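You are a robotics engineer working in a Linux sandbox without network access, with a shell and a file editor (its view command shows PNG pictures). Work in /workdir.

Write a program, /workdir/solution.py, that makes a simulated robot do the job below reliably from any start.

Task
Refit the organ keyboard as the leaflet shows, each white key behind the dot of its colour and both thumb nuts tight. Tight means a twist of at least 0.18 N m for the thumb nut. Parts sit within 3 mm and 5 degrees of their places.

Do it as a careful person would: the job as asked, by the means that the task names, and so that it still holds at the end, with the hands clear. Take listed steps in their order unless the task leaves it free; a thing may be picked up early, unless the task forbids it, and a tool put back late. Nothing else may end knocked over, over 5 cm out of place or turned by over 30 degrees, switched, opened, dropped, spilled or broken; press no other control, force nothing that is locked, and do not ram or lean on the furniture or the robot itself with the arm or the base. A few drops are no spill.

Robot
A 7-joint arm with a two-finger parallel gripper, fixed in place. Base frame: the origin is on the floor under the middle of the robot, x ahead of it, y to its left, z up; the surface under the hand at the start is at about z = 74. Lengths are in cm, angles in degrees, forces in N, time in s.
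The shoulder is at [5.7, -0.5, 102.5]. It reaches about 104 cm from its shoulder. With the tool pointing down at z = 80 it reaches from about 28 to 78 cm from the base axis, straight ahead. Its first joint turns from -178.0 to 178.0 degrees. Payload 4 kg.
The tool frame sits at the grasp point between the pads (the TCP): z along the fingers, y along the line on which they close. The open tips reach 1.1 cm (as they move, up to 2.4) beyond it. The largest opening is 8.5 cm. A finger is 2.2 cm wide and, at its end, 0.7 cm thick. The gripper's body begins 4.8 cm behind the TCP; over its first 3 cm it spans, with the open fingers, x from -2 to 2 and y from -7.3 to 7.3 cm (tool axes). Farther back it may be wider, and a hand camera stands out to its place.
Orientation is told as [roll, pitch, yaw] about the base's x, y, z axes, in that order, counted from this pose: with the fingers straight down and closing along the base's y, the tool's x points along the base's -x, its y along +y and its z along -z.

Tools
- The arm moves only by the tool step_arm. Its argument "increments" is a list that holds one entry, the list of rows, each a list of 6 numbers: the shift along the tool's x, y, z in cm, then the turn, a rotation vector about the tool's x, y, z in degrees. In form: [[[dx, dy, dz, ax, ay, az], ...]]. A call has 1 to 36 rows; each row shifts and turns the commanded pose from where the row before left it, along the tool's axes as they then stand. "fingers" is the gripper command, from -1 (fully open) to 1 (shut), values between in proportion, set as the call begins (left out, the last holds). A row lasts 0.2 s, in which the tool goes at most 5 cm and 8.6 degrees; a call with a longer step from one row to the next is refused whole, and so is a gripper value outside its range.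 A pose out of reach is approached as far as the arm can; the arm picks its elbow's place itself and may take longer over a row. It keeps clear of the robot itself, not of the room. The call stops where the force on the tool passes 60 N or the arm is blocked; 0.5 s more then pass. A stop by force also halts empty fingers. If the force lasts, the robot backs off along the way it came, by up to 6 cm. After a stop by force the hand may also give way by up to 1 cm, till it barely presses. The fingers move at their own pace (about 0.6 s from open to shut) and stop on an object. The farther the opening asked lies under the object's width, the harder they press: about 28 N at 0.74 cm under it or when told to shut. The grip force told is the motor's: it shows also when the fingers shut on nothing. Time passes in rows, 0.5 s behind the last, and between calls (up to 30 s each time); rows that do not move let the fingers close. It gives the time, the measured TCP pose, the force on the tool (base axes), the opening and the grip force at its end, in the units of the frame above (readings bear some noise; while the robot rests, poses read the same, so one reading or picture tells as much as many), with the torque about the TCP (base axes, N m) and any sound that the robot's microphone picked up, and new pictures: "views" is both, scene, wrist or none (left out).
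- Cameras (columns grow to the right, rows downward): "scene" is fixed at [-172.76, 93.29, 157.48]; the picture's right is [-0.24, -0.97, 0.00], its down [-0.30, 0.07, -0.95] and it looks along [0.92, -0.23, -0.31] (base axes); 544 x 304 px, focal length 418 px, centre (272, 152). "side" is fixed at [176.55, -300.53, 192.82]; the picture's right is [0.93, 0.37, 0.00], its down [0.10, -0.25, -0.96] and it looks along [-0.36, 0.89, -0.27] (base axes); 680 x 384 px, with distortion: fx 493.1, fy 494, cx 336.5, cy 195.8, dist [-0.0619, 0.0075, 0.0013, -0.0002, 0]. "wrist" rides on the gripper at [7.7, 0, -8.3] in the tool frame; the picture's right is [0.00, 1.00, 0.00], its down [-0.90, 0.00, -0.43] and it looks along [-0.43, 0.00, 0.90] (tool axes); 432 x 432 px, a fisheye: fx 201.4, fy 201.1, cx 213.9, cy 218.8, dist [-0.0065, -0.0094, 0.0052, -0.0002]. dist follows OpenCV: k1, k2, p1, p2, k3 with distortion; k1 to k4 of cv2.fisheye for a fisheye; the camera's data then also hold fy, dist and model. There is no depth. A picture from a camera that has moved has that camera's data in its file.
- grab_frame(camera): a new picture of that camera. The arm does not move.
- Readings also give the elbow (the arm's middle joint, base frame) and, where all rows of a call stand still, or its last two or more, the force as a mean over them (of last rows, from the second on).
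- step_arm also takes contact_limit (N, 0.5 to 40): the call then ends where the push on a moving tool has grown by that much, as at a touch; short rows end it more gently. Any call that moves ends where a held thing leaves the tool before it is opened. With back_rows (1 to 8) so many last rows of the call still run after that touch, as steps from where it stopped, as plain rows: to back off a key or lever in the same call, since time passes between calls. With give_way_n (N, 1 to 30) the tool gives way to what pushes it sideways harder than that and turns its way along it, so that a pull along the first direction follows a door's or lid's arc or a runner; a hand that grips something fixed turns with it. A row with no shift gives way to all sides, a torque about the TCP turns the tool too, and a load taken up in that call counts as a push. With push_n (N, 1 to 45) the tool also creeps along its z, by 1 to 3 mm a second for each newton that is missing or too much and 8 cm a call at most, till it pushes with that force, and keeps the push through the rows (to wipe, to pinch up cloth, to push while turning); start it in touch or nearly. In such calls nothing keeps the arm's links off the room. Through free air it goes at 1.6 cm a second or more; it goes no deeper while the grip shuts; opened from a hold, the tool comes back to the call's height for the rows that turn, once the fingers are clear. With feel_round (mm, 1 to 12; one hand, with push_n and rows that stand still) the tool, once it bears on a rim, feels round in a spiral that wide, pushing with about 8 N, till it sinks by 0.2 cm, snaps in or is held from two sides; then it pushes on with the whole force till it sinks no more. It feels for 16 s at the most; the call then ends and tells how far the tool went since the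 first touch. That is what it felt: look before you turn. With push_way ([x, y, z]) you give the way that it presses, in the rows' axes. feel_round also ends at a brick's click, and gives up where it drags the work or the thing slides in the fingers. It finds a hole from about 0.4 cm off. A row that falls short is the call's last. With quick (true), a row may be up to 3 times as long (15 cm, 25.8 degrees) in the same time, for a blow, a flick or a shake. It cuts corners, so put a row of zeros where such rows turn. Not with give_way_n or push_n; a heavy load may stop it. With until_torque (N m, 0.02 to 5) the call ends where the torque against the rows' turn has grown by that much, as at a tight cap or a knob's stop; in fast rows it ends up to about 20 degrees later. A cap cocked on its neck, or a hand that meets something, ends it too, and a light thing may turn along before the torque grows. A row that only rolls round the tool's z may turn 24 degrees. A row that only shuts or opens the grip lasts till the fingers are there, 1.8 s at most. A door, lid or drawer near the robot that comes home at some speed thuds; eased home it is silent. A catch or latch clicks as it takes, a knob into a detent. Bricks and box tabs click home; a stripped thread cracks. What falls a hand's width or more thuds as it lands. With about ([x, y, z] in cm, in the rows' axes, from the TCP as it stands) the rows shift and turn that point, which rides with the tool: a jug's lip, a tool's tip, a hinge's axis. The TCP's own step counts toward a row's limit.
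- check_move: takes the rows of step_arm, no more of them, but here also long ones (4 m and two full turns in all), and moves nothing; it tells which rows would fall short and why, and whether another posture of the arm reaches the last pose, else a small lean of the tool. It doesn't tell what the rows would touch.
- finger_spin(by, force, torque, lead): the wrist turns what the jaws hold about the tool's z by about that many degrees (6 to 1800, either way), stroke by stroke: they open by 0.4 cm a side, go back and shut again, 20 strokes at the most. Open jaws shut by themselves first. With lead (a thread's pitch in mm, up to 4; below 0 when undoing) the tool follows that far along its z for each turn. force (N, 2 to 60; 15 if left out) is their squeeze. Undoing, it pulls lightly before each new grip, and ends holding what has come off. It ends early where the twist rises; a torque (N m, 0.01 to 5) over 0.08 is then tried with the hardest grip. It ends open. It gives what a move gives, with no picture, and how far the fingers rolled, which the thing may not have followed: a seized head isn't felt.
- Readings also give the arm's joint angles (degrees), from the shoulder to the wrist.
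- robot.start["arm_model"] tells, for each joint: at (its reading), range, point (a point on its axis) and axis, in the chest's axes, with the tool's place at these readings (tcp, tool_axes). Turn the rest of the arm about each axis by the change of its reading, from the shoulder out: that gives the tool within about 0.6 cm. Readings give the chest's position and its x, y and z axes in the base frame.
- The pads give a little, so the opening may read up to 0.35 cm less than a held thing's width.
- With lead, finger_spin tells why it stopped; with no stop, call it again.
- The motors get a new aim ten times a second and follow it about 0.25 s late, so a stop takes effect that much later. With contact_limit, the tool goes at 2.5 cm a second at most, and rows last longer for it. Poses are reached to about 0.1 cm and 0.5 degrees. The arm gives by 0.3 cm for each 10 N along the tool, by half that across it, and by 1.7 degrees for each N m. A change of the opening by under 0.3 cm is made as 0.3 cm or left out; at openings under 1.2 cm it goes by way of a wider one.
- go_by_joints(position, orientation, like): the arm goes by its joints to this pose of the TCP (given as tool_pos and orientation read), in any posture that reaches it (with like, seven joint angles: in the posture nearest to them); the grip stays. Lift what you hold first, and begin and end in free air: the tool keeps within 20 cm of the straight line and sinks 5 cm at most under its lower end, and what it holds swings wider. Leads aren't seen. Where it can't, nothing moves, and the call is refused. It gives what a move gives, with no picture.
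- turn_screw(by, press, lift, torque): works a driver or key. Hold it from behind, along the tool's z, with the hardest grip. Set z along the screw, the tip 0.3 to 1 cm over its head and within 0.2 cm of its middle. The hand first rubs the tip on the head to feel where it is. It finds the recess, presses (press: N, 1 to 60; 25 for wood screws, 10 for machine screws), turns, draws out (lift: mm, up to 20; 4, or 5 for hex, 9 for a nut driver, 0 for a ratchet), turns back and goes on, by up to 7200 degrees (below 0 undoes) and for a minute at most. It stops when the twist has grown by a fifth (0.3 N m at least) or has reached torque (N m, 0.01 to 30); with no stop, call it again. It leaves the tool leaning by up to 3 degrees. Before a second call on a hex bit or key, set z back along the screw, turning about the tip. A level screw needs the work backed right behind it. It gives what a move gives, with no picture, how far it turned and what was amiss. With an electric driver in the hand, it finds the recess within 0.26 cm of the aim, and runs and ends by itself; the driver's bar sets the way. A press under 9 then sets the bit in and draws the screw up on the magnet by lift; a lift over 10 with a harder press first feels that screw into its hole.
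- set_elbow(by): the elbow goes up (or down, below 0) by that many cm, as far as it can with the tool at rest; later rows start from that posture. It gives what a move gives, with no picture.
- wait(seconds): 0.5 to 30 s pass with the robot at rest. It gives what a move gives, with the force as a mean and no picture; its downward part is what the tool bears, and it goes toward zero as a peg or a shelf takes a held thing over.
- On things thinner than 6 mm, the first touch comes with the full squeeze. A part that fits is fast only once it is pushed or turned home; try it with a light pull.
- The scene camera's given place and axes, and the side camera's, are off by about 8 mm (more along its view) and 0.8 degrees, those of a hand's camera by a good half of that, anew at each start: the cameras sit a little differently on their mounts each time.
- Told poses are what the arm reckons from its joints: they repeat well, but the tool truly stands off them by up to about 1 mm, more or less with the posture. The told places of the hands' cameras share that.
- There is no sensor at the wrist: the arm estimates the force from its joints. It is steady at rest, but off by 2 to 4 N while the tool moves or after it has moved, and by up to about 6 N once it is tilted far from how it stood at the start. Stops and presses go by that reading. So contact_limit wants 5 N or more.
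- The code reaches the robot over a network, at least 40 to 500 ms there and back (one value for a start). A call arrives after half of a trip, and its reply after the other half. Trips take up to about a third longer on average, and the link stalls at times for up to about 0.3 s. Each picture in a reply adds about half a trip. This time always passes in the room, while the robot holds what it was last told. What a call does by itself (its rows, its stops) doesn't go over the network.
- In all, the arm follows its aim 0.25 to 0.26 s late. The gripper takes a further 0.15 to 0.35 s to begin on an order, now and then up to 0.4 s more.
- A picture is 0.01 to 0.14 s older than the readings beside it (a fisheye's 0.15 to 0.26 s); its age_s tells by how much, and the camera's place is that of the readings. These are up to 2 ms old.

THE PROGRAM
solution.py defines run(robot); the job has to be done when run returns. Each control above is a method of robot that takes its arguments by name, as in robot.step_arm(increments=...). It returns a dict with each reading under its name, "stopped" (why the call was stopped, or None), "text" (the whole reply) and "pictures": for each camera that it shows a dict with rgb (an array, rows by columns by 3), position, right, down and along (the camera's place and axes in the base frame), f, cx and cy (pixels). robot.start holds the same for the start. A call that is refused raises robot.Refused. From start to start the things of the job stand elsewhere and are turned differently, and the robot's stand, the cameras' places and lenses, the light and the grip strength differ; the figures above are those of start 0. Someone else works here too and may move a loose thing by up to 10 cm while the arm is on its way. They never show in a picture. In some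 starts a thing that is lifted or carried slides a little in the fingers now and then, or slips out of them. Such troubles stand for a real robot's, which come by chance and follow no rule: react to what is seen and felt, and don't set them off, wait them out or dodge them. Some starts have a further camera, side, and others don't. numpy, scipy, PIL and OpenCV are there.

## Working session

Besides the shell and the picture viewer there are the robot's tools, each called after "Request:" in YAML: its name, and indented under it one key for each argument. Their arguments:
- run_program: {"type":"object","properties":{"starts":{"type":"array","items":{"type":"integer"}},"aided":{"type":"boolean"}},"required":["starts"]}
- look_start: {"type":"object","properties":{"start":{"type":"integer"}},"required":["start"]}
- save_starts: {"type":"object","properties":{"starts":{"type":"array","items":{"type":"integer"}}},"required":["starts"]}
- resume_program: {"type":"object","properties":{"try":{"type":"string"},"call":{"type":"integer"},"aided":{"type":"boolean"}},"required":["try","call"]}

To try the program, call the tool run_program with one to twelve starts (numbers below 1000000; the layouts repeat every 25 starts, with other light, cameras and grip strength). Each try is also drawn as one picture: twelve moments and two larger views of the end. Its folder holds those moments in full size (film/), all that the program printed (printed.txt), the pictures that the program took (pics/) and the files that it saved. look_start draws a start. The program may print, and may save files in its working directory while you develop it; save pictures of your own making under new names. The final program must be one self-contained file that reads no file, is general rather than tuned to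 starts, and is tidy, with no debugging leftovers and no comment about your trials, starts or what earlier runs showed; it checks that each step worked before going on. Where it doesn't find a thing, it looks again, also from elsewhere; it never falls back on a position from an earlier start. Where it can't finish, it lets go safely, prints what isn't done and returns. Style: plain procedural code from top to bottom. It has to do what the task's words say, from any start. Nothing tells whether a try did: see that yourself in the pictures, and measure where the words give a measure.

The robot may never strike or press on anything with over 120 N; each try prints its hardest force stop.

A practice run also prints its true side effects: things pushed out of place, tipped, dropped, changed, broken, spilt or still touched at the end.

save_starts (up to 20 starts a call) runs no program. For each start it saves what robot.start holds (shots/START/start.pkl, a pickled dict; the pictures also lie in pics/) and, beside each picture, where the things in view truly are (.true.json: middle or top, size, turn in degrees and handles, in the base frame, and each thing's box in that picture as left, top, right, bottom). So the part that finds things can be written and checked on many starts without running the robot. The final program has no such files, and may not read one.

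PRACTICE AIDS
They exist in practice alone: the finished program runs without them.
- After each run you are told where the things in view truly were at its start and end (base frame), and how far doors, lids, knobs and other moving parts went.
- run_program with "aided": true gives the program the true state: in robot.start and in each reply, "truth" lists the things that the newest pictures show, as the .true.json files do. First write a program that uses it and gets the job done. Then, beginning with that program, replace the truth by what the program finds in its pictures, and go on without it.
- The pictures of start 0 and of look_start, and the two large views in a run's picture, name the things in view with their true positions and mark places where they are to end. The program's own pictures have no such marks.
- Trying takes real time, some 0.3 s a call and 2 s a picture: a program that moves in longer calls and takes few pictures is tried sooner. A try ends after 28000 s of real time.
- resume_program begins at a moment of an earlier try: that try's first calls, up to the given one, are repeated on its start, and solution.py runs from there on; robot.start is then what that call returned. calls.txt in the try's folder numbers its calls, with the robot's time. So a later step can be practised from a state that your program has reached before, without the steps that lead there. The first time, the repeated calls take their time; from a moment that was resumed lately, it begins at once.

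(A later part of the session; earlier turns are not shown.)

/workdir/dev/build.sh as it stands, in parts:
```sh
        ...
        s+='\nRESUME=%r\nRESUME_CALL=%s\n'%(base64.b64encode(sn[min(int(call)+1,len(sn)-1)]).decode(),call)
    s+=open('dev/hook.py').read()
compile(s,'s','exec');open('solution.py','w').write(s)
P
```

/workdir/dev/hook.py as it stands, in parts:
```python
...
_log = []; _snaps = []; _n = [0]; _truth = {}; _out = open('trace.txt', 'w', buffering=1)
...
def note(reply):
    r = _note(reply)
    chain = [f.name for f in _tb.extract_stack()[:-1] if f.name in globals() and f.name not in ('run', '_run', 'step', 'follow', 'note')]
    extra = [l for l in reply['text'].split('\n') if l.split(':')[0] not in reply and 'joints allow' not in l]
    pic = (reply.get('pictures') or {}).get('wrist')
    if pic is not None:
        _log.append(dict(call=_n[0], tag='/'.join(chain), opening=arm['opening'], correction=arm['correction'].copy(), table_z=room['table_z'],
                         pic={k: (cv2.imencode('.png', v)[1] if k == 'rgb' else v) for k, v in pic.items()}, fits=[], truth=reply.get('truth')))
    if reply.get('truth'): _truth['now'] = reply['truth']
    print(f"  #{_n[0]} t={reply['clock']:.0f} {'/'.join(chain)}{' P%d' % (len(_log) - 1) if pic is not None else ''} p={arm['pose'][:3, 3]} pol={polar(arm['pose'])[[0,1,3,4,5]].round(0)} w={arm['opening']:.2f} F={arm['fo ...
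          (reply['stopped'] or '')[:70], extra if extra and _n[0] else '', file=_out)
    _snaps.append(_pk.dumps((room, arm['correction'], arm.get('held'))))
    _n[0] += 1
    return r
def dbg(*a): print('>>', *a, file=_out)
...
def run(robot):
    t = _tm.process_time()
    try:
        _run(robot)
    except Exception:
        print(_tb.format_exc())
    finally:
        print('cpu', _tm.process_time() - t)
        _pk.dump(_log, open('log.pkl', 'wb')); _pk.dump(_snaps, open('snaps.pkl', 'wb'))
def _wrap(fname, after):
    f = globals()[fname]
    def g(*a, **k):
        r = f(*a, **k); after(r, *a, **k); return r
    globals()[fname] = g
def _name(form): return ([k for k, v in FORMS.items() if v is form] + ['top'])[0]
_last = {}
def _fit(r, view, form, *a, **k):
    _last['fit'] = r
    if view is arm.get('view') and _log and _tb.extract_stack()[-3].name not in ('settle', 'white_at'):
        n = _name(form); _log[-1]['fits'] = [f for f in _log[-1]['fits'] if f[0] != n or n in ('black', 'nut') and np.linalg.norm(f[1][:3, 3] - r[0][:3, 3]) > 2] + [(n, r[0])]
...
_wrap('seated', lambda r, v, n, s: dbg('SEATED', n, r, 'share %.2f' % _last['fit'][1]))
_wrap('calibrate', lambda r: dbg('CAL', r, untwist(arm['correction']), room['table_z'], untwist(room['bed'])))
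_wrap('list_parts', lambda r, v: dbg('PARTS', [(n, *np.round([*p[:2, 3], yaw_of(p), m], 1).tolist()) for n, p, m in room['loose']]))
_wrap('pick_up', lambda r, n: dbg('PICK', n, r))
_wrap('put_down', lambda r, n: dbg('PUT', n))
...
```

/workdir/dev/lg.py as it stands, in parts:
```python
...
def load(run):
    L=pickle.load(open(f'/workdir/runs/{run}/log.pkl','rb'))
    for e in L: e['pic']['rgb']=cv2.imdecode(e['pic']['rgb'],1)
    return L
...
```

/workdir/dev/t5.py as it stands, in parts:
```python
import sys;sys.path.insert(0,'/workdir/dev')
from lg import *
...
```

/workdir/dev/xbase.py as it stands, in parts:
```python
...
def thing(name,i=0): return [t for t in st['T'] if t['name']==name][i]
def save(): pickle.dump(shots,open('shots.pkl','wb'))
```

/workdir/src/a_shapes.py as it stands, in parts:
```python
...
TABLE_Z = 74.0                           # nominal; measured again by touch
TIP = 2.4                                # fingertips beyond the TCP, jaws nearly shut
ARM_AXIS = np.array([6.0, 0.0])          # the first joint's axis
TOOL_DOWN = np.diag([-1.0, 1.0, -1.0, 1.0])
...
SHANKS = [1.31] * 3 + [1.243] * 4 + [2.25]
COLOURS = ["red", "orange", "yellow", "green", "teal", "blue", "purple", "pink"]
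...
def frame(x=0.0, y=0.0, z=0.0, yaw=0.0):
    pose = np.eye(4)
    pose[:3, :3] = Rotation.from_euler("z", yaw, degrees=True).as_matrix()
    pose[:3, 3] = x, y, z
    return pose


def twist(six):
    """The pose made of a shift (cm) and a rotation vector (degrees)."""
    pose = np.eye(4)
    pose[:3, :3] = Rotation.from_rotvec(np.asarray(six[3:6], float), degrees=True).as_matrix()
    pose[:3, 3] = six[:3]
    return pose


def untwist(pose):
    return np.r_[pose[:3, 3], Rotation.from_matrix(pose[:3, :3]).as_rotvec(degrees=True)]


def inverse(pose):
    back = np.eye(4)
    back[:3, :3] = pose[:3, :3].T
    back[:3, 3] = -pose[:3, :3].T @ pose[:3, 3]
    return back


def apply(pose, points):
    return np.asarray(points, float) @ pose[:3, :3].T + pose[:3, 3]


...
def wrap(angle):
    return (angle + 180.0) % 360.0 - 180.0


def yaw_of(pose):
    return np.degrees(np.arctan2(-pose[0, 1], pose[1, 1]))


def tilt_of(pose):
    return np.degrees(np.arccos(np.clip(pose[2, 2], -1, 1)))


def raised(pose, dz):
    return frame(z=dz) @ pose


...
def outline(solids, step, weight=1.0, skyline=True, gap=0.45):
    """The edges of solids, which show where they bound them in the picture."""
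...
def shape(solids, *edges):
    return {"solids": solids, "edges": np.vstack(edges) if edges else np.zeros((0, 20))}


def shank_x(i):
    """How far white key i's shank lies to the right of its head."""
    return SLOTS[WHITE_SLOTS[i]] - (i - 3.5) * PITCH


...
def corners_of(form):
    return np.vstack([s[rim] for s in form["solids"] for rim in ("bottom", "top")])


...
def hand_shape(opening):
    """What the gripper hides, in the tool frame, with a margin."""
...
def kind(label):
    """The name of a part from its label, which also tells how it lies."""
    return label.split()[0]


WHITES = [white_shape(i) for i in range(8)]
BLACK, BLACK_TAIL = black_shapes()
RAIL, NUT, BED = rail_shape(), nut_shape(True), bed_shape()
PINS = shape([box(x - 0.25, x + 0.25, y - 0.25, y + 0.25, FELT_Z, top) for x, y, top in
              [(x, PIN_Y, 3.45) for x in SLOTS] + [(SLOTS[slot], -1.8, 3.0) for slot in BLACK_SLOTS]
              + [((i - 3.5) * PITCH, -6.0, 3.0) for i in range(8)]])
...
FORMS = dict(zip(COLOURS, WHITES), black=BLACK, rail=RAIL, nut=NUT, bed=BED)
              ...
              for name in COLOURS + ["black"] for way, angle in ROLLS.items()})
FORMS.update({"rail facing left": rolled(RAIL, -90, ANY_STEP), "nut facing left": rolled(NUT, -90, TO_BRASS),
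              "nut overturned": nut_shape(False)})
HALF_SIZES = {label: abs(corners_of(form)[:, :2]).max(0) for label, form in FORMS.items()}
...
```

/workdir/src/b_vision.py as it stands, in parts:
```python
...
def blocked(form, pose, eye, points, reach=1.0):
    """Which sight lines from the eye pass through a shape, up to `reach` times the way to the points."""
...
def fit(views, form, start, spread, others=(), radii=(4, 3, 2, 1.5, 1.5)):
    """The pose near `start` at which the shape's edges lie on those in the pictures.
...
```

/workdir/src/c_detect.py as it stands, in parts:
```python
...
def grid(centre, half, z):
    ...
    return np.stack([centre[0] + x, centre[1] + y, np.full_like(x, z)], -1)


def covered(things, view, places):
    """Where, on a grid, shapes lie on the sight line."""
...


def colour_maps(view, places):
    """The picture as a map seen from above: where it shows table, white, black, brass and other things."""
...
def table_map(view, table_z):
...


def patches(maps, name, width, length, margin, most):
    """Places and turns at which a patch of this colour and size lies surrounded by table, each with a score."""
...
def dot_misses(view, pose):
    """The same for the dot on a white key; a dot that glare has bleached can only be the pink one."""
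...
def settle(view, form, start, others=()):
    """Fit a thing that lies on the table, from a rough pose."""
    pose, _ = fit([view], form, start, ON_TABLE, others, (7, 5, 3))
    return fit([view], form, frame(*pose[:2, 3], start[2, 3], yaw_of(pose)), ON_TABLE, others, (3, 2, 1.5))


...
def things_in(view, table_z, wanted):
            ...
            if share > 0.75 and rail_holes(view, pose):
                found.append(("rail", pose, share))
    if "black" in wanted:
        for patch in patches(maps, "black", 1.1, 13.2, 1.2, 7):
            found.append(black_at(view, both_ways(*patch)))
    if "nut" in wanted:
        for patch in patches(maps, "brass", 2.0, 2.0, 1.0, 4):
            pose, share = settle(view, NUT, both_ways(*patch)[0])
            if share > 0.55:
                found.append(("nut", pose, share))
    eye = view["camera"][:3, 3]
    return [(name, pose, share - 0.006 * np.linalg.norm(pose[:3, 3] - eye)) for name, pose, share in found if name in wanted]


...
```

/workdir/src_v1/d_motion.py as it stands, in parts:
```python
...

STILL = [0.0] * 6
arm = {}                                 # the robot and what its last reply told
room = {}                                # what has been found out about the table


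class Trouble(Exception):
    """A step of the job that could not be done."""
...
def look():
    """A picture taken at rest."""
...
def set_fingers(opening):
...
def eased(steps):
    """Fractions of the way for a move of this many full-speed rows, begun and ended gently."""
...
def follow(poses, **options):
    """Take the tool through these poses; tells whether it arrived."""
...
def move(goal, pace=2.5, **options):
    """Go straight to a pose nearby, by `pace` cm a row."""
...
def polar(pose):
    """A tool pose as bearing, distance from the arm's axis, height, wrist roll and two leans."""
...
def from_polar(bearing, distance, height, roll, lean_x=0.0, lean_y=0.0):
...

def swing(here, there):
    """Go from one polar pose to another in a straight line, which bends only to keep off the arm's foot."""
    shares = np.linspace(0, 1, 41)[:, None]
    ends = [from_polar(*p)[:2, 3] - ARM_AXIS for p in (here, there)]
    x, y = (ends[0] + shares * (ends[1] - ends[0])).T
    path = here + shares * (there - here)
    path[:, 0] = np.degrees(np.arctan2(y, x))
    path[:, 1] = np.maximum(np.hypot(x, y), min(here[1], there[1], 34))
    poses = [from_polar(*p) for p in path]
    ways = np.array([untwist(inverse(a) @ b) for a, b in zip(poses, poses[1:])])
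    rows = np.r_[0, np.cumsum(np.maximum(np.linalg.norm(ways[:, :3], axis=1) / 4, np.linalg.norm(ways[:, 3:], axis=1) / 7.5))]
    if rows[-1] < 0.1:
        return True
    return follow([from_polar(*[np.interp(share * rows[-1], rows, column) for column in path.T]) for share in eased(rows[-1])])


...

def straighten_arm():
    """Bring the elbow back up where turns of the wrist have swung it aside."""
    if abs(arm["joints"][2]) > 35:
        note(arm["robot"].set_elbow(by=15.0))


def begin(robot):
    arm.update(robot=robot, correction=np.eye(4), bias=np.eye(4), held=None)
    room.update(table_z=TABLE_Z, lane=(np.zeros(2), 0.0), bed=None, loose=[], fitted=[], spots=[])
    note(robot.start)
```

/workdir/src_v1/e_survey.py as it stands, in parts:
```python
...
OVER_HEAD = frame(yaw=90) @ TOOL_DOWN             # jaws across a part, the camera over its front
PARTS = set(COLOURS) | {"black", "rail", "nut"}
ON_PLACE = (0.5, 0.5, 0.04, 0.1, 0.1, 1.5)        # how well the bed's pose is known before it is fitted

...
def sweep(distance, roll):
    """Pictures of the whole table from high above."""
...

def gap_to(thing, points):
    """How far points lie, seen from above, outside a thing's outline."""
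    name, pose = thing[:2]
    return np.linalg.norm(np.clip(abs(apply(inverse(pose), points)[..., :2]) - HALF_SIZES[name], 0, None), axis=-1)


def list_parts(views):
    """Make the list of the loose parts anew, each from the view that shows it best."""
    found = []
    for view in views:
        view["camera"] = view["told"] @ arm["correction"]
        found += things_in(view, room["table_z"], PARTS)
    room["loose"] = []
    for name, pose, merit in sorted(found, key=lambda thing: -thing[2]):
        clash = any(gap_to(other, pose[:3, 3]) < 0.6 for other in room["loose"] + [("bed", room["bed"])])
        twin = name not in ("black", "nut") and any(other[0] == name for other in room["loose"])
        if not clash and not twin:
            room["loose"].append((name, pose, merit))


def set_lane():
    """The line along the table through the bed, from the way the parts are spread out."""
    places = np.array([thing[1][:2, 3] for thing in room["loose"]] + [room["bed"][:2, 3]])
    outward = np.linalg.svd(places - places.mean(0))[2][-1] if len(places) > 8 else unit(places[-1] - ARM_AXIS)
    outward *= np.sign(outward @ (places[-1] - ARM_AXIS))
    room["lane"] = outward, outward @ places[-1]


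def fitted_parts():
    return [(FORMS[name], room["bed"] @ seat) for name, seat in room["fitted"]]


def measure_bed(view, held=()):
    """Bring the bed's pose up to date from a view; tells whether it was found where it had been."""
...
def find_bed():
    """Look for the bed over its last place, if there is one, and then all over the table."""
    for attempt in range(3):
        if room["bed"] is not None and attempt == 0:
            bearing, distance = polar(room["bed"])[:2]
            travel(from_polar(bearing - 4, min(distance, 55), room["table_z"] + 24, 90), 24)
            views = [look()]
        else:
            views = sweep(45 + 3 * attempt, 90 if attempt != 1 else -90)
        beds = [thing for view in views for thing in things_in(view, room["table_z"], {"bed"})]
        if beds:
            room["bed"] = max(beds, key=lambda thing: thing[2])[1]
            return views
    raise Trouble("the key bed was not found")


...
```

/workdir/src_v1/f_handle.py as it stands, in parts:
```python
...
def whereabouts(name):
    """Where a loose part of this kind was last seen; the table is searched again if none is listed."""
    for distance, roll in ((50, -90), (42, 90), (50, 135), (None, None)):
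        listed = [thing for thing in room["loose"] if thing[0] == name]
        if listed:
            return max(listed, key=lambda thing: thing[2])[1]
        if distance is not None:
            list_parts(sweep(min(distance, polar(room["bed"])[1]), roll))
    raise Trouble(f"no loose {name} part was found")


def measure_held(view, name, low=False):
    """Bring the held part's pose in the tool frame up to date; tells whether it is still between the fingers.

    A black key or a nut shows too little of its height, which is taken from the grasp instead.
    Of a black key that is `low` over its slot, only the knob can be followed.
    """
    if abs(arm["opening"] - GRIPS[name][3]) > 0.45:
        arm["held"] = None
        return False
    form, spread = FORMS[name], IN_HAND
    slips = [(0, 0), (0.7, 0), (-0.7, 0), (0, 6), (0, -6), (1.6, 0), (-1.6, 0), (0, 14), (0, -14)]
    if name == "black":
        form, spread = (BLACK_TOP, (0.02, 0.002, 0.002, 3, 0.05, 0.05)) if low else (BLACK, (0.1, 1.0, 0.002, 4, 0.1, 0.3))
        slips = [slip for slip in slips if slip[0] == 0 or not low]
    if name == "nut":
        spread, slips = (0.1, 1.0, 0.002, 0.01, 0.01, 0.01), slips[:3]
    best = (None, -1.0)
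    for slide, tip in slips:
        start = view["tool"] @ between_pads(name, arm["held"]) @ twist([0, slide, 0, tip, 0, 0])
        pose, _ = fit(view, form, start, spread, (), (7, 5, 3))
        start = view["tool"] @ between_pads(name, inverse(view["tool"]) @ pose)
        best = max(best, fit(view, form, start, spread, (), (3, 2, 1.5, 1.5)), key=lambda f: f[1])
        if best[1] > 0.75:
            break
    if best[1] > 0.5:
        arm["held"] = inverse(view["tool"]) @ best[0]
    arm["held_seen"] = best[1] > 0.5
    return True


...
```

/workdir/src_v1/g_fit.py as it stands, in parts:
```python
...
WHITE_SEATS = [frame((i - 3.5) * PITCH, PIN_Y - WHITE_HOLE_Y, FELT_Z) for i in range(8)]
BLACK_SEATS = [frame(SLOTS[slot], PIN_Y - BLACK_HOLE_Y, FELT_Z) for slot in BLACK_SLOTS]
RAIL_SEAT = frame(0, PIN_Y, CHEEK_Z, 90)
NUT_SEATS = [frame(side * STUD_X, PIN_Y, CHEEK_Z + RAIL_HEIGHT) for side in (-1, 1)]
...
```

```bash
cd /workdir && cat > dev/ed.py <<'E'
def sub(f, old, new, cnt=1):
    s=open(f).read()
    assert old in s, (f, old)
    open(f,'w').write(s.replace(old,new) if cnt==0 else s.replace(old,new,cnt))
def between(f,a,b,new):
    s=open(f).read(); i=s.index(a); j=s.index(b,i) if b else len(s)
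    open(f,'w').write(s[:i]+new+s[j:])
import glob
def F(c): return glob.glob(f'/workdir/src/{c}_*.py')[0]
E
git mv 2>/dev/null; mv src/h_run.py src/i_run.py; mv src/g_fit.py src/h_fit.py; mv src/f_handle.py src/g_handle.py
python3 - <<'E'
import sys;sys.path.insert(0,'dev')
from ed import *
D=F('d')
sub(D,'''STILL = [0.0] * 6
''','''STILL = [0.0] * 6
CLEARANCE = 10.5                         # the empty hand's TCP over the table on the way
OVER_TABLE, OVER_BED, OVER_STUDS = 3.5, 6.0, 7.2    # the same for the underside of a carried part
''')
between(D,'def swing(here, there):','def straighten_arm():','''def swing(here, there, level=None):
    """Go from one polar pose to another in a straight line, which bends only to keep off the arm's foot.

    `level`, if given, sets the height of each pose on the way.
    """
    shares = np.linspace(0, 1, 41)[:, None]
    ends = [from_polar(*p)[:2, 3] - ARM_AXIS for p in (here, there)]
    x, y = (ends[0] + shares * (ends[1] - ends[0])).T
    path = here + shares * (there - here)
    path[:, 0] = np.degrees(np.arctan2(y, x))
    path[:, 1] = np.maximum(np.hypot(x, y), min(here[1], there[1], 34))
    if level:
        path = np.array([level(p) for p in path])
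    poses = [from_polar(*p) for p in path]
    ways = np.array([untwist(inverse(a) @ b) for a, b in zip(poses, poses[1:])])
    pace = 4.0 if arm["held"] is None else 3.0
    rows = np.r_[0, np.cumsum(np.maximum(np.linalg.norm(ways[:, :3], axis=1) / pace, np.linalg.norm(ways[:, 3:], axis=1) / 7.5))]
    if rows[-1] < 0.1:
        return True
    return follow([from_polar(*[np.interp(share * rows[-1], rows, column) for column in path.T]) for share in eased(rows[-1])])


def in_lane(point, beyond=0.0):
    """A polar pose drawn in, where it lies farther out, to the line along the table through the bed."""
    place = from_polar(*point)[:2, 3]
    outward, depth = room["lane"]
    place -= outward * max(place @ outward - depth - beyond, 0)
    return np.r_[polar(frame(*place))[:2], point[2:4], 0, 0]


def gap_to(thing, points):
    """How far points lie, seen from above, outside a thing's outline."""
    label, pose = thing[:2]
    return np.linalg.norm(np.clip(abs(apply(inverse(pose), points)[..., :2]) - HALF_SIZES[label], 0, None), axis=-1)


def spine(label):
    """Points along the middle of a part's underside."""
    return np.linspace(-1, 1, 9)[:, None] * [0, HALF_SIZES[label][1], 0]


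def carry_height(tool):
    """The height of the TCP at which the held part passes low over the things beneath it."""
    part = tool @ arm["held"]
    things = [("bed", room["bed"], OVER_BED)] + [("nut", room["bed"] @ seat, OVER_STUDS) for seat in NUT_SEATS]
    needed = [thing[2] - 0.7 * max(gap_to(thing, apply(part, spine(arm["part"]))).min() - 1.5, 0) for thing in things]
    return room["table_z"] + max(OVER_TABLE, *needed) + tool[2, 3] - apply(part, corners_of(FORMS[arm["part"]]))[:, 2].min()


def travel(goal, clearance=CLEARANCE):
    """Rise, go over to the goal and sink to it; tells whether the tool came close.

    Long ways and turns are made in the lane, clear of the leaflet behind the bed.
    A held part is carried low and is turned away from the bed.
    """
    here, there = polar(arm["pose"]), polar(goal)
    here[3] = arm["joints"][6] + wrap(here[3] - arm["joints"][6])
    short_way = here[3] + wrap(there[3] - here[3])
    if abs(short_way) < (195 if there[1] < 60 else 176) or abs(short_way - here[3]) < 8:
        there[3] = short_way
    height = max(room["table_z"] + clearance, here[2], there[2])

    def level(point):
        return np.r_[point[:2], height if arm["held"] is None else carry_height(from_polar(*point)), point[3:]]

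    legs, turning = [here, there], abs(there[3] - here[3]) > 25
    if turning or abs(there[0] - here[0]) > 10:
        legs[1:1] = [in_lane(p) for p in legs]
    if turning and arm["held"] is not None:
        far, near = sorted(legs[1:3], key=lambda p: -gap_to(("bed", room["bed"]), from_polar(*p)[:3, 3]))
        legs.insert(2, np.r_[far[:3], np.clip(near[3], -165, 165), 0, 0])
    if swing(here, level(here)) and all(swing(a, b, level) for a, b in zip(legs, legs[1:])):
        swing(level(there), there)
    miss = untwist(inverse(arm["pose"]) @ goal)
    return np.linalg.norm(miss[:3]) < 8 and np.linalg.norm(miss[3:]) < 15


''')
between(D,'def begin(robot):',None,'''def begin(robot):
    arm.update(robot=robot, correction=np.eye(4), bias=np.eye(4), held=None)
    room.update(table_z=TABLE_Z, lane=(np.zeros(2), 0.0), bed=None, bed_seen=True, loose=[], astray={}, fitted=[])
    note(robot.start)
''')
E_=F('e')
between(E_,'def gap_to(thing, points):','def list_parts(views):','')
sub(E_,'fit(view, ','fit([view], ',0)
sub(E_,'''def fitted_parts():''','''def map_table(views):
    """Map, in squares of 1 cm, how far each place lies from the table's rim and from anything big on it."""
    free = np.zeros((2 * MAP_HALF + 1,) * 2, np.uint8)
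    for view in views:
        maps = table_map(view, room["table_z"])
        free[squares(maps["places"][maps["table"]])] = 1
    room["margin"] = cv2.distanceTransform(cv2.morphologyEx(free, cv2.MORPH_CLOSE, np.ones((5, 5))), cv2.DIST_L2, 5)


def squares(points):
    return tuple(np.clip(np.round(points[..., k]).astype(int), -MAP_HALF, MAP_HALF) + MAP_HALF for k in (0, 1))


def fitted_parts():''')
sub(E_,'''            set_lane()
''','''            set_lane()
            map_table(views)
''')
sub(E_,'''ON_PLACE = ''','''MAP_HALF = 110
ON_PLACE = ''')
sub(E_,'''    if share > 0.55:
        room["bed"] = pose
    return share > 0.55''','''    room["bed_seen"] = share > 0.5
    if room["bed_seen"]:
        room["bed"] = pose
    return room["bed_seen"]''')
sub(E_,'''            room["bed"] = max(beds, key=lambda thing: thing[2])[1]
''','''            room.update(bed=max(beds, key=lambda thing: thing[2])[1], bed_seen=True)
''')
E
cat > src/f_stray.py <<'E'
# ---------------------------------------------------------------- finding a part that has slipped or been moved

ANYHOW = (1.0, 1.0, 1.0, 8.0, 12.0, 6.0)          # how well such a part's pose is known before it is fitted
LOOKS = dict(dict.fromkeys(COLOURS, ("white", 1.2, 17.9, 0.8)), rail=("white", 1.3, 24.8, 0.7),
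             black=("black", 1.1, 13.2, 1.0), nut=("brass", 1.8, 1.8, 0.9))     # colour, width, length, margin


def known_parts():
    return [(name, room["bed"] @ seat) for name, seat in room["fitted"]] + [thing[:2] for thing in room["loose"]]


def odd_patches(views, name, centre):
    """Poses of patches round a place that have a part's colour and size and that no known part accounts for."""
    colour, *size = LOOKS[name]
    alike = [(FORMS[label], pose) for label, pose in known_parts() if LOOKS[kind(label)][0] == colour]
    if name == "black":
        alike += [(BLACK, room["bed"] @ seat) for seat in BLACK_SEATS]
    found = []
    for height in (1.2, 2.5, 3.8, 5.1):
        places = grid(centre, 27, room["table_z"] + height)
        own, around, count = np.zeros((3,) + places.shape[:2])
        for view in views:
            maps = colour_maps(view, places)
            if colour in maps:
                known = covered(alike, view, places)
                own += maps[colour] * np.where(known, 0.38, 1)
                around += maps["seen"] * np.maximum(1 - maps[colour], known)
                count += maps["seen"]
        maps = {"places": places[..., :2], "seen": count > 0, colour: own / np.maximum(count, 1), "table": around / np.maximum(count, 1)}
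        found += [(score, frame(x, y, room["table_z"] + height - 1.2, yaw)) for x, y, yaw, score in patches(maps, colour, *size, 3)]
    return [pose for _, pose in sorted(found, key=lambda patch: -patch[0])[:6]]


def fit_stray(views, label, start, others=()):
    pose, _ = fit(views, FORMS[label], start, np.array(ANYHOW), (), (7, 5, 3))
    return (label, *fit(views, FORMS[label], pose, np.array(ANYHOW) / 2, others, (3, 2, 1.5)))


def plausible(views, label, pose):
    """Whether a part can lie like this, is none of the known ones and, if a white key, has the right dot."""
    lowest = apply(pose, corners_of(FORMS[label]))[:, 2].min() - room["table_z"]
    twins = [place for other, place in known_parts() if LOOKS[kind(other)] == LOOKS[kind(label)]
             and gap_to((other, place), apply(pose, spine(label) / 2)).max() < 0.3 and abs(place[2, 3] - pose[2, 3]) < 0.7]
    if label in COLOURS and min(dot_misses(view, pose)[COLOURS.index(label)] for view in views) > 0.8:
        return False
    return -0.4 < lowest < 5.5 and tilt_of(pose) < 55 and not twins


def stray_in(views, name, near):
    """The part of this kind that lies round a place in any way, as (label, pose, share), or None."""
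    starts = [(name, raised(near, dz)) for dz in (0, 0.7)]
    starts += [(name, room["bed"] @ raised(seat, 0.6)) for seat in BLACK_SEATS if name == "black" and not is_fitted(seat)]
    for patch in odd_patches(views, name, near[:3, 3]):
        for label in [label for label in FORMS if kind(label) == name]:
            turns = {"nut facing left": range(0, 360, 45)}.get(label, (0,) if name in ("nut", "rail") else (0, 180))
            starts += [(label, patch @ frame(yaw=turn) @ frame(-GRIPS[label][0])) for turn in turns]
    rough = sorted((fit_stray(views, *start) for start in starts), key=lambda thing: -thing[2])
    others = [(BED, room["bed"])] + fitted_parts()
    nudges = [frame(), frame(0, 0.9), frame(0, -0.9), frame(z=0.6), frame(z=-0.6)]
    close = [fit_stray(views, label, pose @ nudge, others) for label, pose, _ in rough[:5] for nudge in nudges]
    close = [thing for thing in close if thing[2] > 0.55 and plausible(views, *thing[:2])]
    return max(close, key=lambda thing: thing[2], default=None)


def find_stray(name, near):
    """Look from three sides for a part round a place, and put it at the head of the list of loose parts."""
    set_fingers(8.5)
    bearing, distance = in_lane(np.r_[polar(near)[:2], 0, 0, 0, 0], 10)[:2]
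    views = []
    for roll in np.array([140, 20, -100]) * (1 if arm["joints"][6] > 0 else -1):
        travel(from_polar(bearing, np.clip(distance, 36, 62), room["table_z"] + 15, roll), 15)
        views.append(look())
    found = stray_in(views, name, near)
    if found:
        room["loose"].append((*found[:2], 2.0))


def whereabouts(name):
    """The label and pose of a loose part of this kind; the table is searched again if none is listed."""
    def listed():
        return [thing for thing in room["loose"] if kind(thing[0]) == name]

    if name in room["astray"]:
        find_stray(name, room["astray"].pop(name))
    outward, _ = room["lane"]
    for distance, roll, aside in ((50, -90, 6), (42, 90, -6)):
        if not listed():
            list_parts(sweep(min(distance, polar(room["bed"])[1]), roll))
        for along in (0, 20, 40, -20, -40):
            if not listed():
                find_stray(name, frame(*(along * outward[::-1] * [-1, 1] + aside * outward)) @ room["bed"])
    if not listed():
        raise Trouble(f"no loose {name} part was found")
    return max(listed(), key=lambda thing: thing[2])[:2]
E
cat > src/g_handle.py <<'E'
# ---------------------------------------------------------------- picking up and putting down

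REACH, HAND_LENGTH = 68.5, 31.0                   # with the tool down; from the wrist to the TCP
IN_HAND = (0.1, 1.0, 0.3, 4.0, 0.4, 0.6)          # how well a held part's pose is known before it is fitted


def middle_grip(form):
    middle = corners_of({"solids": [s for s in form["solids"] if s["top"][:, 1].min() < 0 < s["top"][:, 1].max()]})
    low, high = middle.min(0), middle.max(0)
    return (low[0] + high[0]) / 2, -0.6 if high[1] > 2 else 0, low[2] + 0.25, high[0] - low[0]


# Where the fingertips hold a part, and its width there. Keys that go in beside a cheek or
# another key's shank leave no room for a finger; they are held by their upper part.
GRIPS = {label: middle_grip(form) for label, form in FORMS.items()}
GRIPS.update({name: (shank_x(i), -0.3, 0.75 if i in (0, 3, 7) else 0.25, SHANKS[i]) for i, name in enumerate(COLOURS)})
GRIPS.update(black=(0, -0.7, 0.95, 1.1), rail=(0, 0, 0.25, 1.6), nut=(0, 0, 0.5, 2.6))


def usual_hold(label):
    """A part's pose in the tool frame when it is held as intended."""
    return inverse(frame(*GRIPS[label][:3]) @ OVER_HEAD @ frame(z=-TIP))


def between_pads(label, held):
    """The nearest pose in the tool frame that the flat pads allow: slid or tipped between them."""
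    return usual_hold(label) @ twist(untwist(inverse(usual_hold(label)) @ held) * [0, 1, 1, 1, 0, 0])


def levelled(pose):
    return frame(*pose[:2, 3], room["table_z"], yaw_of(pose))


def lies_flat(pose):
    return abs(pose[2, 3] - room["table_z"]) < 0.45 and tilt_of(pose) < 8


def forget(pose):
    room["loose"] = [thing for thing in room["loose"] if np.linalg.norm(thing[1][:3, 3] - pose[:3, 3]) > 0.01]


def look_alikes(label, pose):
    """The poses in which a part would look the same."""
    turns = {"rail": (0, 180), "nut": range(0, 360, 15), "nut overturned": range(0, 360, 15)}.get(label, (0,))
    return [pose @ frame(yaw=turn) for turn in turns]


def choose_grip(label, pose):
    """The part's pose, the fingertips' frame in it and the jaws' play, for a grip that leaves the fingers room.

    The usual grip comes first; then come less play, another place along the part and less depth.
    """
    x, y, z, width = GRIPS[label]
    things = [(FORMS[other], place) for other, place in known_parts()] + [(BED, room["bed"]), (PINS, room["bed"])]

    def cost(option):
        turned, shift, lift, play = option
        roll = abs(polar(turned @ OVER_HEAD)[3])
        return 0.3 * abs(shift) + 2 * lift + 0.4 * (play < 1) + abs(roll - 140) / 500 + 0.3 * (roll > 165)

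    shifts = [shift for shift in range(-5, 6) if abs(shift) < 0.62 * HALF_SIZES[label][1]]
    options = [(turned, shift, lift, play) for turned in look_alikes(label, pose) for shift in shifts
               for lift in (0, 0.3, 0.6, 0.85) for play in (1.5, 0.7)]
    for turned, shift, lift, play in sorted(options, key=cost):
        grip = frame(x, y + shift, z + lift)
        above = apply(turned @ grip, [0, 0, 500])
        soles = [[side * (width + play) / 2 + side * out, along, up] for side in (-1, 1) for along in np.linspace(-1.2, 1.2, 9)
                 for out, up in ((-0.1, -0.1), (0.3, -0.1), (0.75, -0.1), (1.1, 0.5), (1.45, 0.5), (2.5, 2.0))]
        soles = apply(turned @ grip, soles)
        if (blocked(FORMS[label], turned, above, apply(turned @ grip, [[0, 0, 0.3]])).all()
                and not any(blocked(form, place, above, soles).any() for form, place in things + [(FORMS[label], turned)])):
            return turned, grip @ OVER_HEAD, play
    return pose, frame(x, y, z) @ OVER_HEAD, 0.7


def grasp_pose(tips, width):
    """The tool's pose for fingertips at this pose; it leans where they lie beyond the reach of an upright hand."""
    tips = polar(tips)
    tips[4:] *= min(1, 25 / (np.linalg.norm(tips[4:]) + 1e-9))
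    if tips[1] > 62:
        tips[3] = np.clip(tips[3], -172, 172)
    if tips[1] > REACH:
        tips[2] -= 0.3
        tips[4:] = 0, -np.degrees(np.arcsin(min((tips[1] - REACH) / HAND_LENGTH, 0.55)))
    soles = apply(from_polar(*tips), [[x, y * (width / 2 + 1.4), 0] for x in (-1.1, 1.1) for y in (-1, 1)])
    tips[2] += max(room["table_z"] + 0.15 - soles[:, 2].min(), 0)
    return from_polar(*tips) @ frame(z=-TIP)


def still_held():
    """Whether the fingers are still kept apart by the part; if not, it is to be looked for round this place."""
    if arm["held"] is not None and abs(arm["opening"] - arm["width"]) > 0.45:
        room["astray"][kind(arm["part"])] = arm["pose"] @ arm["held"]
        arm["held"] = None
    return arm["held"] is not None


def measure_held(view, first=False, low=False):
    """Bring the held part's pose in the tool frame up to date; tells whether it is upright and was made out.

    A black key or a nut shows too little of its height, which is taken from the grasp instead.
    Of a black key that is `low` over its slot, only the tail can be followed.
    """
    name, arm["held_seen"] = arm["part"], False
    if not still_held() or name != kind(name):
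        return False
    form, spread = FORMS[name], IN_HAND
    slips = [(0, 0), (0.7, 0), (-0.7, 0), (0, 6), (0, -6), (1.6, 0), (-1.6, 0), (0, 14), (0, -14)]
    if name == "black":
        spread = (0.1, 1.0, 0.002, 4, 0.1, 0.3) if first else (0.002, 0.002 if low else 1.0, 0.002, 4, 0.01, 0.01)
        form, slips = BLACK_TAIL if low else BLACK, [slip for slip in slips if slip[0] == 0 or not low]
    if name == "nut":
        spread, slips = (0.1, 1.0, 0.002, 0.01, 0.01, 0.01), slips[:3]
    last = view["tool"] @ (between_pads(name, arm["held"]) if first else arm["held"])
    best = fit([view], form, last, spread, (), (2, 1.5, 1.5)) if name == "black" and not first else (last, 0.0)
    for slide, tip in slips:
        if best[1] > 0.78:
            break
        pose, _ = fit([view], form, last @ twist([0, slide, 0, tip, 0, 0]), spread, (), (7, 5, 3))
        if first or name != "black":
            pose = view["tool"] @ between_pads(name, inverse(view["tool"]) @ pose)
        best = max(best, fit([view], form, pose, spread, (), (3, 2, 1.5, 1.5)), key=lambda f: f[1])
    if best[1] > 0.5:
        arm.update(held=inverse(view["tool"]) @ best[0], held_seen=True)
    return arm["held_seen"]


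def well_held():
    """Whether the part sits in the fingers closely enough to what was intended to be fitted."""
    if arm["held"] is None or not arm["held_seen"]:
        return False
    name = arm["part"]
    _, slide, rise, tip = untwist(inverse(usual_hold(name)) @ arm["held"])[:4]
    sag = 0.5 if GRIPS[name][2] < 0.3 else 0.25
    return abs(slide) < (0.2 if name == "nut" else 1.2) and -sag < rise < 0.25 and abs(tip) < 6


def holding(pose):
    """The tool's pose that brings the held part to this pose."""
    return pose @ inverse(arm["held"])


def close_look(label, pose):
    """The pose of a part right under the hand, or None if it does not lie there as listed."""
    view, others = look(), [] if lies_flat(pose) else [(BED, room["bed"])] + fitted_parts()
    spread = (1.0, 1.0, 0.02, 0.06, 0.06, 0.01 if label in ("nut", "nut overturned") else 6.0)
    seen, share = fit([view], FORMS[label], pose, spread, others, (6, 4, 3, 2, 1.5))
    if label == "black" and fit([view], BLACK, seen @ frame(yaw=180), spread, others, (6, 4, 3, 2, 1.5))[1] > share:
        return None
    return seen if share > (0.6 if label == kind(label) and not others else 0.45) else None


def grasp(label, pose, grip, width, play):
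    """Close the fingers on a part and lift it a little; tells whether it came."""
    room["astray"][kind(label)] = pose
    set_fingers(width + play)
    if not travel(raised(grasp_pose(pose @ grip, width), 7)):
        return False
    straighten_arm()
    for _ in range(3):
        move(raised(grasp_pose(pose @ grip, width), 2.8), contact_limit=8.0)
        seen = close_look(label, pose)
        if seen is None:
            return False
        shift, pose = np.linalg.norm(seen[:2, 3] - pose[:2, 3]), frame(z=pose[2, 3] - seen[2, 3]) @ seen
        if shift < 0.4:
            break
    goal = grasp_pose(pose @ grip, width)
    move(goal @ frame(z=-2.0))
    move(goal, pace=0.4, contact_limit=8.0)
    if arm["pose"][2, 3] < goal[2, 3] + 0.3:
        set_fingers(0)
        if abs(arm["opening"] - width) < 0.45:
            del room["astray"][kind(label)]
            arm.update(held=inverse(arm["pose"]) @ pose, part=label, width=width)
        else:
            set_fingers(width + play)
    move(raised(arm["pose"], 3.0), pace=1.0)
    return still_held()


def pick_up(label, pose):
    """Take a listed part into the fingers and see how it sits there; tells whether it came."""
    forget(pose)
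    pose, grip, play = choose_grip(label, levelled(pose) if label == kind(label) and lies_flat(pose) else pose)
    if grasp(label, pose, grip, GRIPS[label][3], play):
        measure_held(look(), first=True)
    return still_held()


def can_turn(label, pose):
    """Whether a part that has rolled over lies where the hand has the room and the reach to turn it."""
    face = levelled(pose) @ frame(yaw=0 if "right" in label else 180)
    _, distance, _, roll = polar(face @ frame(yaw=180) @ TOOL_DOWN)[:4]
    behind = apply(face, [[-back, y, 0] for back in range(0, 30, 3) for y in spine(label)[::4, 1]])
    return lies_flat(pose) and 48 < distance < 60 and 15 < abs(roll) < 80 and gap_to(("bed", room["bed"]), behind).min() > 3


def free_spot(label):
    """The best free place nearby on which to lay the held part."""
    bearing, _, _, roll = polar(arm["pose"])[:4]
    ways = np.array([(b, d, r) for b in polar(room["bed"])[0] + np.arange(-48, 49, 3) for d in range(42, 61, 3) for r in range(-150, 151, 15)])
    spots = np.array([frame(*ARM_AXIS + d * np.array([np.cos(np.radians(b)), np.sin(np.radians(b))]), room["table_z"], b + r + 90)
                      for b, d, r in ways])
    points = np.vstack([spine(label), [[x, y, 0] for x in (-2.2, 2.2) for y in (-1.5, 1)]])
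    points = np.einsum("nij,kj->nki", spots[:, :3, :3], points) + spots[:, None, :3, 3]
    gaps = np.min([gap_to(thing, points).min(1) for thing in room["loose"] + [("bed", room["bed"])]], 0)
    gaps = np.minimum(gaps, room["margin"][squares(points)].min(1) - 2)
    merits = np.minimum(gaps, 2.5) + 0.1 * np.minimum(gaps, 6) - abs(ways[:, 0] - bearing) / 60 - abs(ways[:, 2] - roll) / 300
    ranked = spots[np.argsort(-merits)]
    return next((spot for spot in ranked if label == kind(label) or can_turn(label, spot)), ranked[0])


def lay_down(goal):
    """Lower the tool from over this pose till the held part or the hand touches the table, and open the fingers."""
    move(raised(goal, 1.0), contact_limit=8.0)
    move(raised(goal, -0.3), pace=0.2, contact_limit=6.0)
    room["astray"][kind(arm["part"])] = arm["pose"] @ arm["held"]
    arm["held"] = None
    set_fingers(arm["width"] + 1.2)
    move(raised(arm["pose"], 1.5) @ frame(z=-3.0))


def put_down():
    """Lay the held part on a free spot, to take it anew."""
    label, spot = arm["part"], free_spot(arm["part"])
    travel(holding(raised(spot, OVER_TABLE)))
    seen = measure_held(look())
    if still_held():
        lay_down(holding(spot))
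        if seen:
            room["loose"].append((label, levelled(room["astray"].pop(label)), 2.0))


def turn_over(label, pose):
    """Turn a part by a quarter about its length, towards upright.

    The hand can lean far only with the jaws closing along that axis, so a key on its
    side is held by the ends of its knob. Other parts are leant till they fall over.
    """
    side, name = 1 if "right" in label else -1, kind(label)
    along = frame(yaw=90 + 90 * side) @ TOOL_DOWN
    if name == "nut":
        grip, width, angle = twist([*((-0.85, 0, 0.7) if "left" in label else (-0.3, 0, 0.4)), 0, -12, 0]) @ along, 2.6, 82
    elif "facing" in label and name != "rail":
        grip, width, angle = frame(1.35 * side, HALF_SIZES[label][1] - 0.63, 0.2) @ along, 1.25, 70
    else:
        grip, width, angle = frame(*GRIPS[label][:2], 0.25) @ OVER_HEAD, GRIPS[label][3], 55
    if grasp(label, pose, inverse(pose) @ levelled(pose) @ grip, width, 1.4):
        pivot = levelled(pose)
        goal = pivot @ twist([0, 0, 0, 0, -side * angle, 0]) @ inverse(pivot) @ raised(arm["pose"], -3.0)
        corners = np.vstack([apply(goal @ arm["held"], corners_of(FORMS[label])), apply(goal, corners_of(hand_shape(width))) + [0, 0, 0.3]])
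        goal, upright = raised(goal, room["table_z"] - corners[:, 2].min()), raised(arm["pose"], 5)
        move(raised(goal, 3.0))
        if still_held():
            lay_down(goal)
        move(upright)
E
cat > src/h_fit.py <<'E'
# ---------------------------------------------------------------- fitting the parts

# Heights over the seat: where a part is first looked at, where it is lined up, down to where it is
# then lowered, and under which both its ends must be to show that it has caught its pins or studs.
HEIGHTS = {name: (3.6, 1.5, 0.5 - GRIPS[name][2], 0.8) for name in COLOURS}
HEIGHTS.update(black=(3.6, 1.5, -0.15, 0.6), rail=(3.6, 2.7, 1.7, 2.0), nut=(2.8, 1.7, 0.3, 0.9))
NUDGES = [(0, 0), (0, 0), (0, 0.12), (0, -0.12), (0.1, 0), (-0.1, 0)]
THREAD = 1.0                                      # pitch in mm
TIGHT, LEAST_TIGHT = 0.26, 0.2                    # N m


def end_misses(name, pose, seat):
    """How far the two ends of a part lie from where a seat in the bed wants them, in the seat's axes."""
    ends = 0.9 * spine(name)[[0, -1]]
    return apply(inverse(room["bed"] @ seat) @ pose, ends) - ends


def easy_seat(name, seat):
    """The same seat, turned as the part allows, to keep the wrist off its limit."""
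    def roll(turned):
        return polar(room["bed"] @ turned @ OVER_HEAD)[3]

    if name == "rail":
        return min((seat, seat @ frame(yaw=180)), key=lambda turned: abs(abs(roll(turned)) - 95))
    if name == "nut":
        return seat @ frame(yaw=np.clip(roll(seat), -150, 150) - roll(seat))
    return seat


def line_up(place, tolerance, low):
    """Steer the held part by sight to a place over the bed; tells whether it is well held and the bed is there."""
    for _ in range(4):
        move(holding(room["bed"] @ place), pace=0.8, contact_limit=10.0)
        view = look()
        if not (measure_held(view, low=low) and well_held()):
            return False
        part = view["tool"] @ arm["held"]
        if not measure_bed(view, [(FORMS[arm["part"]], part)]):
            return False
        if abs(end_misses(arm["part"], part, place)[:, :2]).max() < tolerance:
            break
    return True


def lower_in(name, seat):
    """Carry the held part to its seat and lower it; tells whether it has caught its pins or studs."""
    high, hover, lowest, caught = HEIGHTS[name]
    viewing = seat @ frame(0, -2.0 if name == "black" else 0, high)      # a black key's front shows against the white ones
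    if not (travel(holding(room["bed"] @ viewing)) and still_held()):
        return False
    for attempt, nudge in enumerate(NUDGES):
        aim = seat @ frame(*nudge)
        if attempt % 2 == 0 and not line_up(viewing, 0.4, False):
            return False
        if name == "black":
            move(holding(room["bed"] @ raised(aim, hover + 0.8)), pace=0.8)
        if not (still_held() and line_up(raised(aim, hover), 0.08, True)):
            return False
        move(holding(room["bed"] @ raised(aim, lowest)), pace=0.12, contact_limit=8.0)
        view = look()
        if measure_held(view, low=True) and end_misses(name, view["tool"] @ arm["held"], seat)[:, 2].max() < caught:
            return True
        move(raised(arm["pose"], 1.2 if attempt % 2 == 0 else 2.6), pace=0.6)
        if not still_held():
            return False
    return False


def seated(view, name, seat):
    """Whether a view shows a part lying in its seat."""
    place = room["bed"] @ seat
    others = [(form, pose) for form, pose in fitted_parts() if np.linalg.norm(pose[:3, 3] - place[:3, 3]) > 0.01]
    form, spread, radii = FORMS[name], (0.2, 0.3, 0.5, 3, 0.5, 1), (6, 4, 3, 2, 1.5)
    if name == "black":
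        form, spread, radii = BLACK_TAIL, (0.05, 0.02, 0.5, 0.01, 0.01, 0.01), (2, 1.5, 1.5)
    if name == "nut":
        spread = (0.02, 0.02, 0.5, 0.01, 0.01, 0.01)
    pose, share = fit([view], form, place, spread, others, radii)
    return share > 0.5 and abs(end_misses(name, pose, seat)).max() < 0.3


def back_off(name, seat, opening):
    """Open the fingers no more than there is room for, rise and look; tells whether the part lies in its seat."""
    arm["held"] = None
    set_fingers(opening)
    move(raised(arm["pose"], 2.0), pace=0.6)
    set_fingers(8.5)
    if name in ("black", "nut"):
        travel(raised(room["bed"] @ easy_seat(name, seat) @ frame(*GRIPS[name][:3]) @ OVER_HEAD, 6), 0)
    view = look()
    measure_bed(view, [(FORMS[name], room["bed"] @ seat)])
    return seated(view, name, seat)


def tighten():
    """Spin the nut between the fingers down its stud; tells whether it came to take the twist asked for."""
    arm["held"] = None
    for turn, torque in [(1080, TIGHT)] * 4 + [(180, (TIGHT + LEAST_TIGHT) / 2), (180, LEAST_TIGHT)]:
        stop = note(arm["robot"].finger_spin(by=turn, lead=THREAD, torque=torque))["stopped"] or ""
        if "torque asked" in stop or "nothing" in stop:
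            break
    return "torque asked" in stop


def make_fast(name, seat):
    """Finish a part that has caught its pins or studs and let go of it; tells whether it is in place."""
    if name == "rail":
        move(holding(room["bed"] @ raised(seat, 0.2)), pace=0.15, contact_limit=10.0)
    tight = name != "nut" or tighten()
    return back_off(name, seat, GRIPS[name][3] + (1.5 if name == "nut" else 0.4)) and tight


def lies_in(name, pose, seat):
    """Whether a loose part is in its seat after all; a nut that stands on its stud is tightened there."""
    off = inverse(room["bed"] @ seat) @ pose
    if name != "nut":
        return min(abs(end_misses(name, turned, seat)).max() for turned in look_alikes(name, pose)) < 0.3
    if np.linalg.norm(off[:2, 3]) > 0.3 or off[2, 3] > 0.9 or tilt_of(off) > 12:
        return False
    grip = raised(room["bed"] @ easy_seat(name, seat) @ frame(*GRIPS[name][:3]) @ OVER_HEAD, TIP + max(off[2, 3], 0))
    set_fingers(GRIPS[name][3] + 1.2)
    travel(raised(grip, 2.5))
    move(grip, pace=0.4, contact_limit=8.0)
    tight = tighten()
    return (back_off(name, seat, GRIPS[name][3] + 1.5) or off[2, 3] < 0.3) and tight


def install(name, seat):
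    """Fetch a part and fit it; whatever goes wrong, find it again, set it upright and try anew."""
    for _ in range(16):
        if not room["bed_seen"]:
            find_bed()
        label, pose = whereabouts(name)
        turnable = [turned for turned in look_alikes(label, pose) if label != name and can_turn(label, turned)]
        if label == name and lies_in(name, pose, seat):
            forget(pose)
            return
        if turnable:
            forget(pose)
            turn_over(label, turnable[len(turnable) // 2])
        elif pick_up(label, pose) and well_held() and lower_in(name, easy_seat(name, seat)):
            if make_fast(name, easy_seat(name, seat)):
                return
            room["astray"][name] = room["bed"] @ seat
        if still_held():
            put_down()
    raise Trouble(f"the {name} part could not be fitted")
E
cat > src/i_run.py <<'E'
# ---------------------------------------------------------------- the job

STAGES = [list(zip(COLOURS, WHITE_SEATS)) + [("black", seat) for seat in BLACK_SEATS],
          [("rail", RAIL_SEAT)], [("nut", seat) for seat in NUT_SEATS]]


def inspect(steps):
    """Look the keyboard over from above; returns those of the steps whose parts do not lie in their seats."""
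    set_fingers(8.5)
    for x in (-4, 4):
        if steps and travel(room["bed"] @ frame(x, 3, 11) @ OVER_HEAD, 11):
            view = look()
            measure_bed(view)
            steps = [(name, seat) for name, seat in steps if not seated(view, name, seat)]
    return steps


def do_stage(steps):
    """Fit these parts in their order, then look them over and see to any that is not in place."""
    for name, seat in steps:
        if not is_fitted(seat):
            install(name, seat)
            room["fitted"].append((name, seat))
    for name, seat in inspect(steps):
        room["fitted"] = [part for part in room["fitted"] if part[1] is not seat]
        room["astray"][name] = room["bed"] @ seat
        install(name, seat)
        room["fitted"].append((name, seat))


def clear_hands():
    """Lay down what is held and rise."""
    if still_held():
        put_down()
    set_fingers(min(arm["opening"] + 0.4, 8.5))
    move(raised(arm["pose"], max(room["table_z"] + 20 - arm["pose"][2, 3], 0)))


def run(robot):
    begin(robot)
    try:
        survey()
        for steps in STAGES:
            do_stage(steps)
        print("The keyboard is refitted and both thumb nuts are tight.")
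    except (Trouble, robot.Refused) as trouble:
        print(f"Stopped: {trouble}.")
        print("Not fitted:", ", ".join(name for steps in STAGES for name, seat in steps if not is_fitted(seat)))
    clear_hands()
E
python3 - <<'E'
import sys;sys.path.insert(0,'/workdir/dev')
from ed import *
sub(F('e'),'def fitted_parts():','''def is_fitted(seat):
    return any(np.allclose(seat, place) for _, place in room["fitted"])


def fitted_parts():''')
H='/workdir/dev/hook.py'
sub(H,"_snaps.append(_pk.dumps((room, arm['correction'], arm.get('held'))))","_snaps.append(_pk.dumps(({k: v for k, v in room.items() if k != 'margin'}, {k: arm.get(k) for k in ('correction', 'held', 'part', 'width', 'held_seen')})))\n    if pic is not None: _log[-1]['snap'] = _snaps[-1]")
sub(H,"_pk.dump(_snaps, open('snaps.pkl', 'wb'))","_pk.dump(_snaps, open('snaps.pkl', 'wb')); np.save('margin.npy', room.get('margin', 0))")
between(H,"def _fit(r, view","_wrap('calibrate'",'''def _fit(r, views, form, *a, **k):
    _last['fit'] = r
    if views[0] is arm.get('view') and _log and _tb.extract_stack()[-3].name not in ('settle', 'white_at', 'fit_stray'):
        n = _name(form); _log[-1]['fits'] = [f for f in _log[-1]['fits'] if f[0] != n or n in ('black', 'nut') and np.linalg.norm(f[1][:3, 3] - r[0][:3, 3]) > 2] + [(n, r[0])]
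_wrap('fit', _fit)
_wrap('measure_held', lambda r, v, *a, **k: dbg('held', arm['part'], 'LOST' if arm['held'] is None else untwist(inverse(usual_hold(arm['part'])) @ arm['held']), r, 'share %.2f' % _last['fit'][1]))
_wrap('measure_bed', lambda r, *a: dbg('bed', r, untwist(_last['fit'][0]), 'share %.2f' % _last['fit'][1]))
_wrap('end_misses', lambda r, n, *a: abs(r).max() < 3 and dbg('ends', n, r.ravel()))
_wrap('seated', lambda r, v, n, s: dbg('SEATED', n, r, 'share %.2f' % _last['fit'][1]))
def _stray(r, views, n, near):
    dbg('STRAY', n, 'near', near[:3, 3], r and (r[0], r[1][:3, 3].round(2), round(yaw_of(r[1]), 1), 'tilt %.0f share %.2f' % (tilt_of(r[1]), r[2])))
    for e in _log[-len(views):]:
        e['stray'] = (n, near); e['fits'] = [r[:2]] if r else []
_wrap('stray_in', _stray)
_wrap('choose_grip', lambda r, l, p: dbg('GRIP', l, r[1][:3, 3] - GRIPS[l][:3], r[2]))
_wrap('close_look', lambda r, l, p: r is None and dbg('NOT THERE', l, 'share %.2f' % _last['fit'][1]))
_wrap('turn_over', lambda r, l, p: dbg('TURNED', l))
_wrap('tighten', lambda r: dbg('TIGHT', r))
_wrap('install', lambda r, n, s: dbg('INSTALLED', n))
_wrap('inspect', lambda r, s: dbg('INSPECT', [n for n, _ in r]))
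''')
between(H,"_wrap('pick_up'",None,'''_wrap('pick_up', lambda r, n, p: dbg('PICK', n, r))
_wrap('put_down', lambda r: dbg('PUT'))
_wrap('lower_in', lambda r, n, s: dbg('LOWER', n, r))
if 'RESUME' in globals():
    import base64 as _b64, zlib as _zl
    _n[0] = RESUME_CALL; _snaps += [None] * RESUME_CALL
    def survey():
        r, a = _pk.loads(_b64.b64decode(RESUME)); room.update(r); arm.update(a)
        room['fitted'] = [(n, [s for st in STAGES for _, s in st if np.allclose(s, p)][0]) for n, p in room['fitted']]
        room['margin'] = np.frombuffer(_zl.decompress(_b64.b64decode(RESUME_MARGIN)), np.uint8).reshape(221, 221) / 4; look()
''')
sub('/workdir/dev/build.sh',"compile(s,","compile(s,")
sub('/workdir/dev/build.sh',"    s+=open('dev/hook.py')","""        import zlib,numpy as np
        s+='RESUME_MARGIN=%r\\n'%base64.b64encode(zlib.compress(np.uint8(np.minimum(np.load(f'runs/{run}/margin.npy'),12)*4).tobytes())).decode()
    s+=open('dev/hook.py')""")
sub('/workdir/dev/lg.py','BLACK_TOP','BLACK_TAIL')
E
dev/build.sh dev && python3 -c "
import sys;sys.path.insert(0,'dev')
from t1 import *
for k in GRIPS:
    if kind(k) in('red','black','nut','rail'): print(k,np.round(GRIPS[k],2),HALF_SIZES[k],len(FORMS[k]['edges']))
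"; python3 dev/t3.py 008_start10 008_start19 008_start2 008_start18 | tail -12
```

```text
red [-0.47 -0.3   0.75  1.31] [1.125 8.95 ] 129
black [ 0.   -0.7   0.95  1.1 ] [0.55 6.6 ] 438
rail [0.   0.   0.25 1.6 ] [ 0.8 12.4] 140
nut [0.  0.  0.5 2.6] [1.275 1.275] 48
red facing left [ 0.65 -0.6   0.25  1.2 ] [1.25 8.95] 380
red facing right [-0.65 -0.6   1.19  1.2 ] [1.25 8.95] 380
red overturned [ 0.47 -0.6   1.55  1.31] [1.125 8.95 ] 380
black facing left [ 0.12 -0.6   0.25  2.15] [1.195 6.6  ] 350
black facing right [-0.12 -0.6   0.25  2.15] [1.195 6.6  ] 350
black overturned [ 0.   -0.6   0.49  1.1 ] [0.55 6.6 ] 350
rail facing left [ 0.   -0.6   0.25  1.  ] [ 0.5 12.4] 384
nut facing left [-0.    0.    0.25  1.5 ] [0.75  1.275] 144
nut overturned [0.   0.   0.25 2.55] [1.275 1.275] 48Traceback (most recent call last):
  File "/workdir/dev/t3.py", line 23, in <module>
    L=load(run);c=cal(L);tr=tr_of(L)
                  ~~~^^^
  File "/workdir/dev/t3.py", line 17, in cal
    v=V(L[i]);p,sh=fit(v,BED,b,[.5,.5,.5,1,1,1],(),(9,7,5,3,2));p,sh=fit(v,BED,p,[.5,.5,.5,1,1,1]);vs.append((v,p,sh))
                   ~~~^^^^^^^^^^^^^^^^^^^^^^^^^^^^^^^^^^^^^^^^^
  File "SRC", line 379, in fit
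  File "SRC", line 330, in visible_edges
TypeError: string indices must be integers, not 'str'
```

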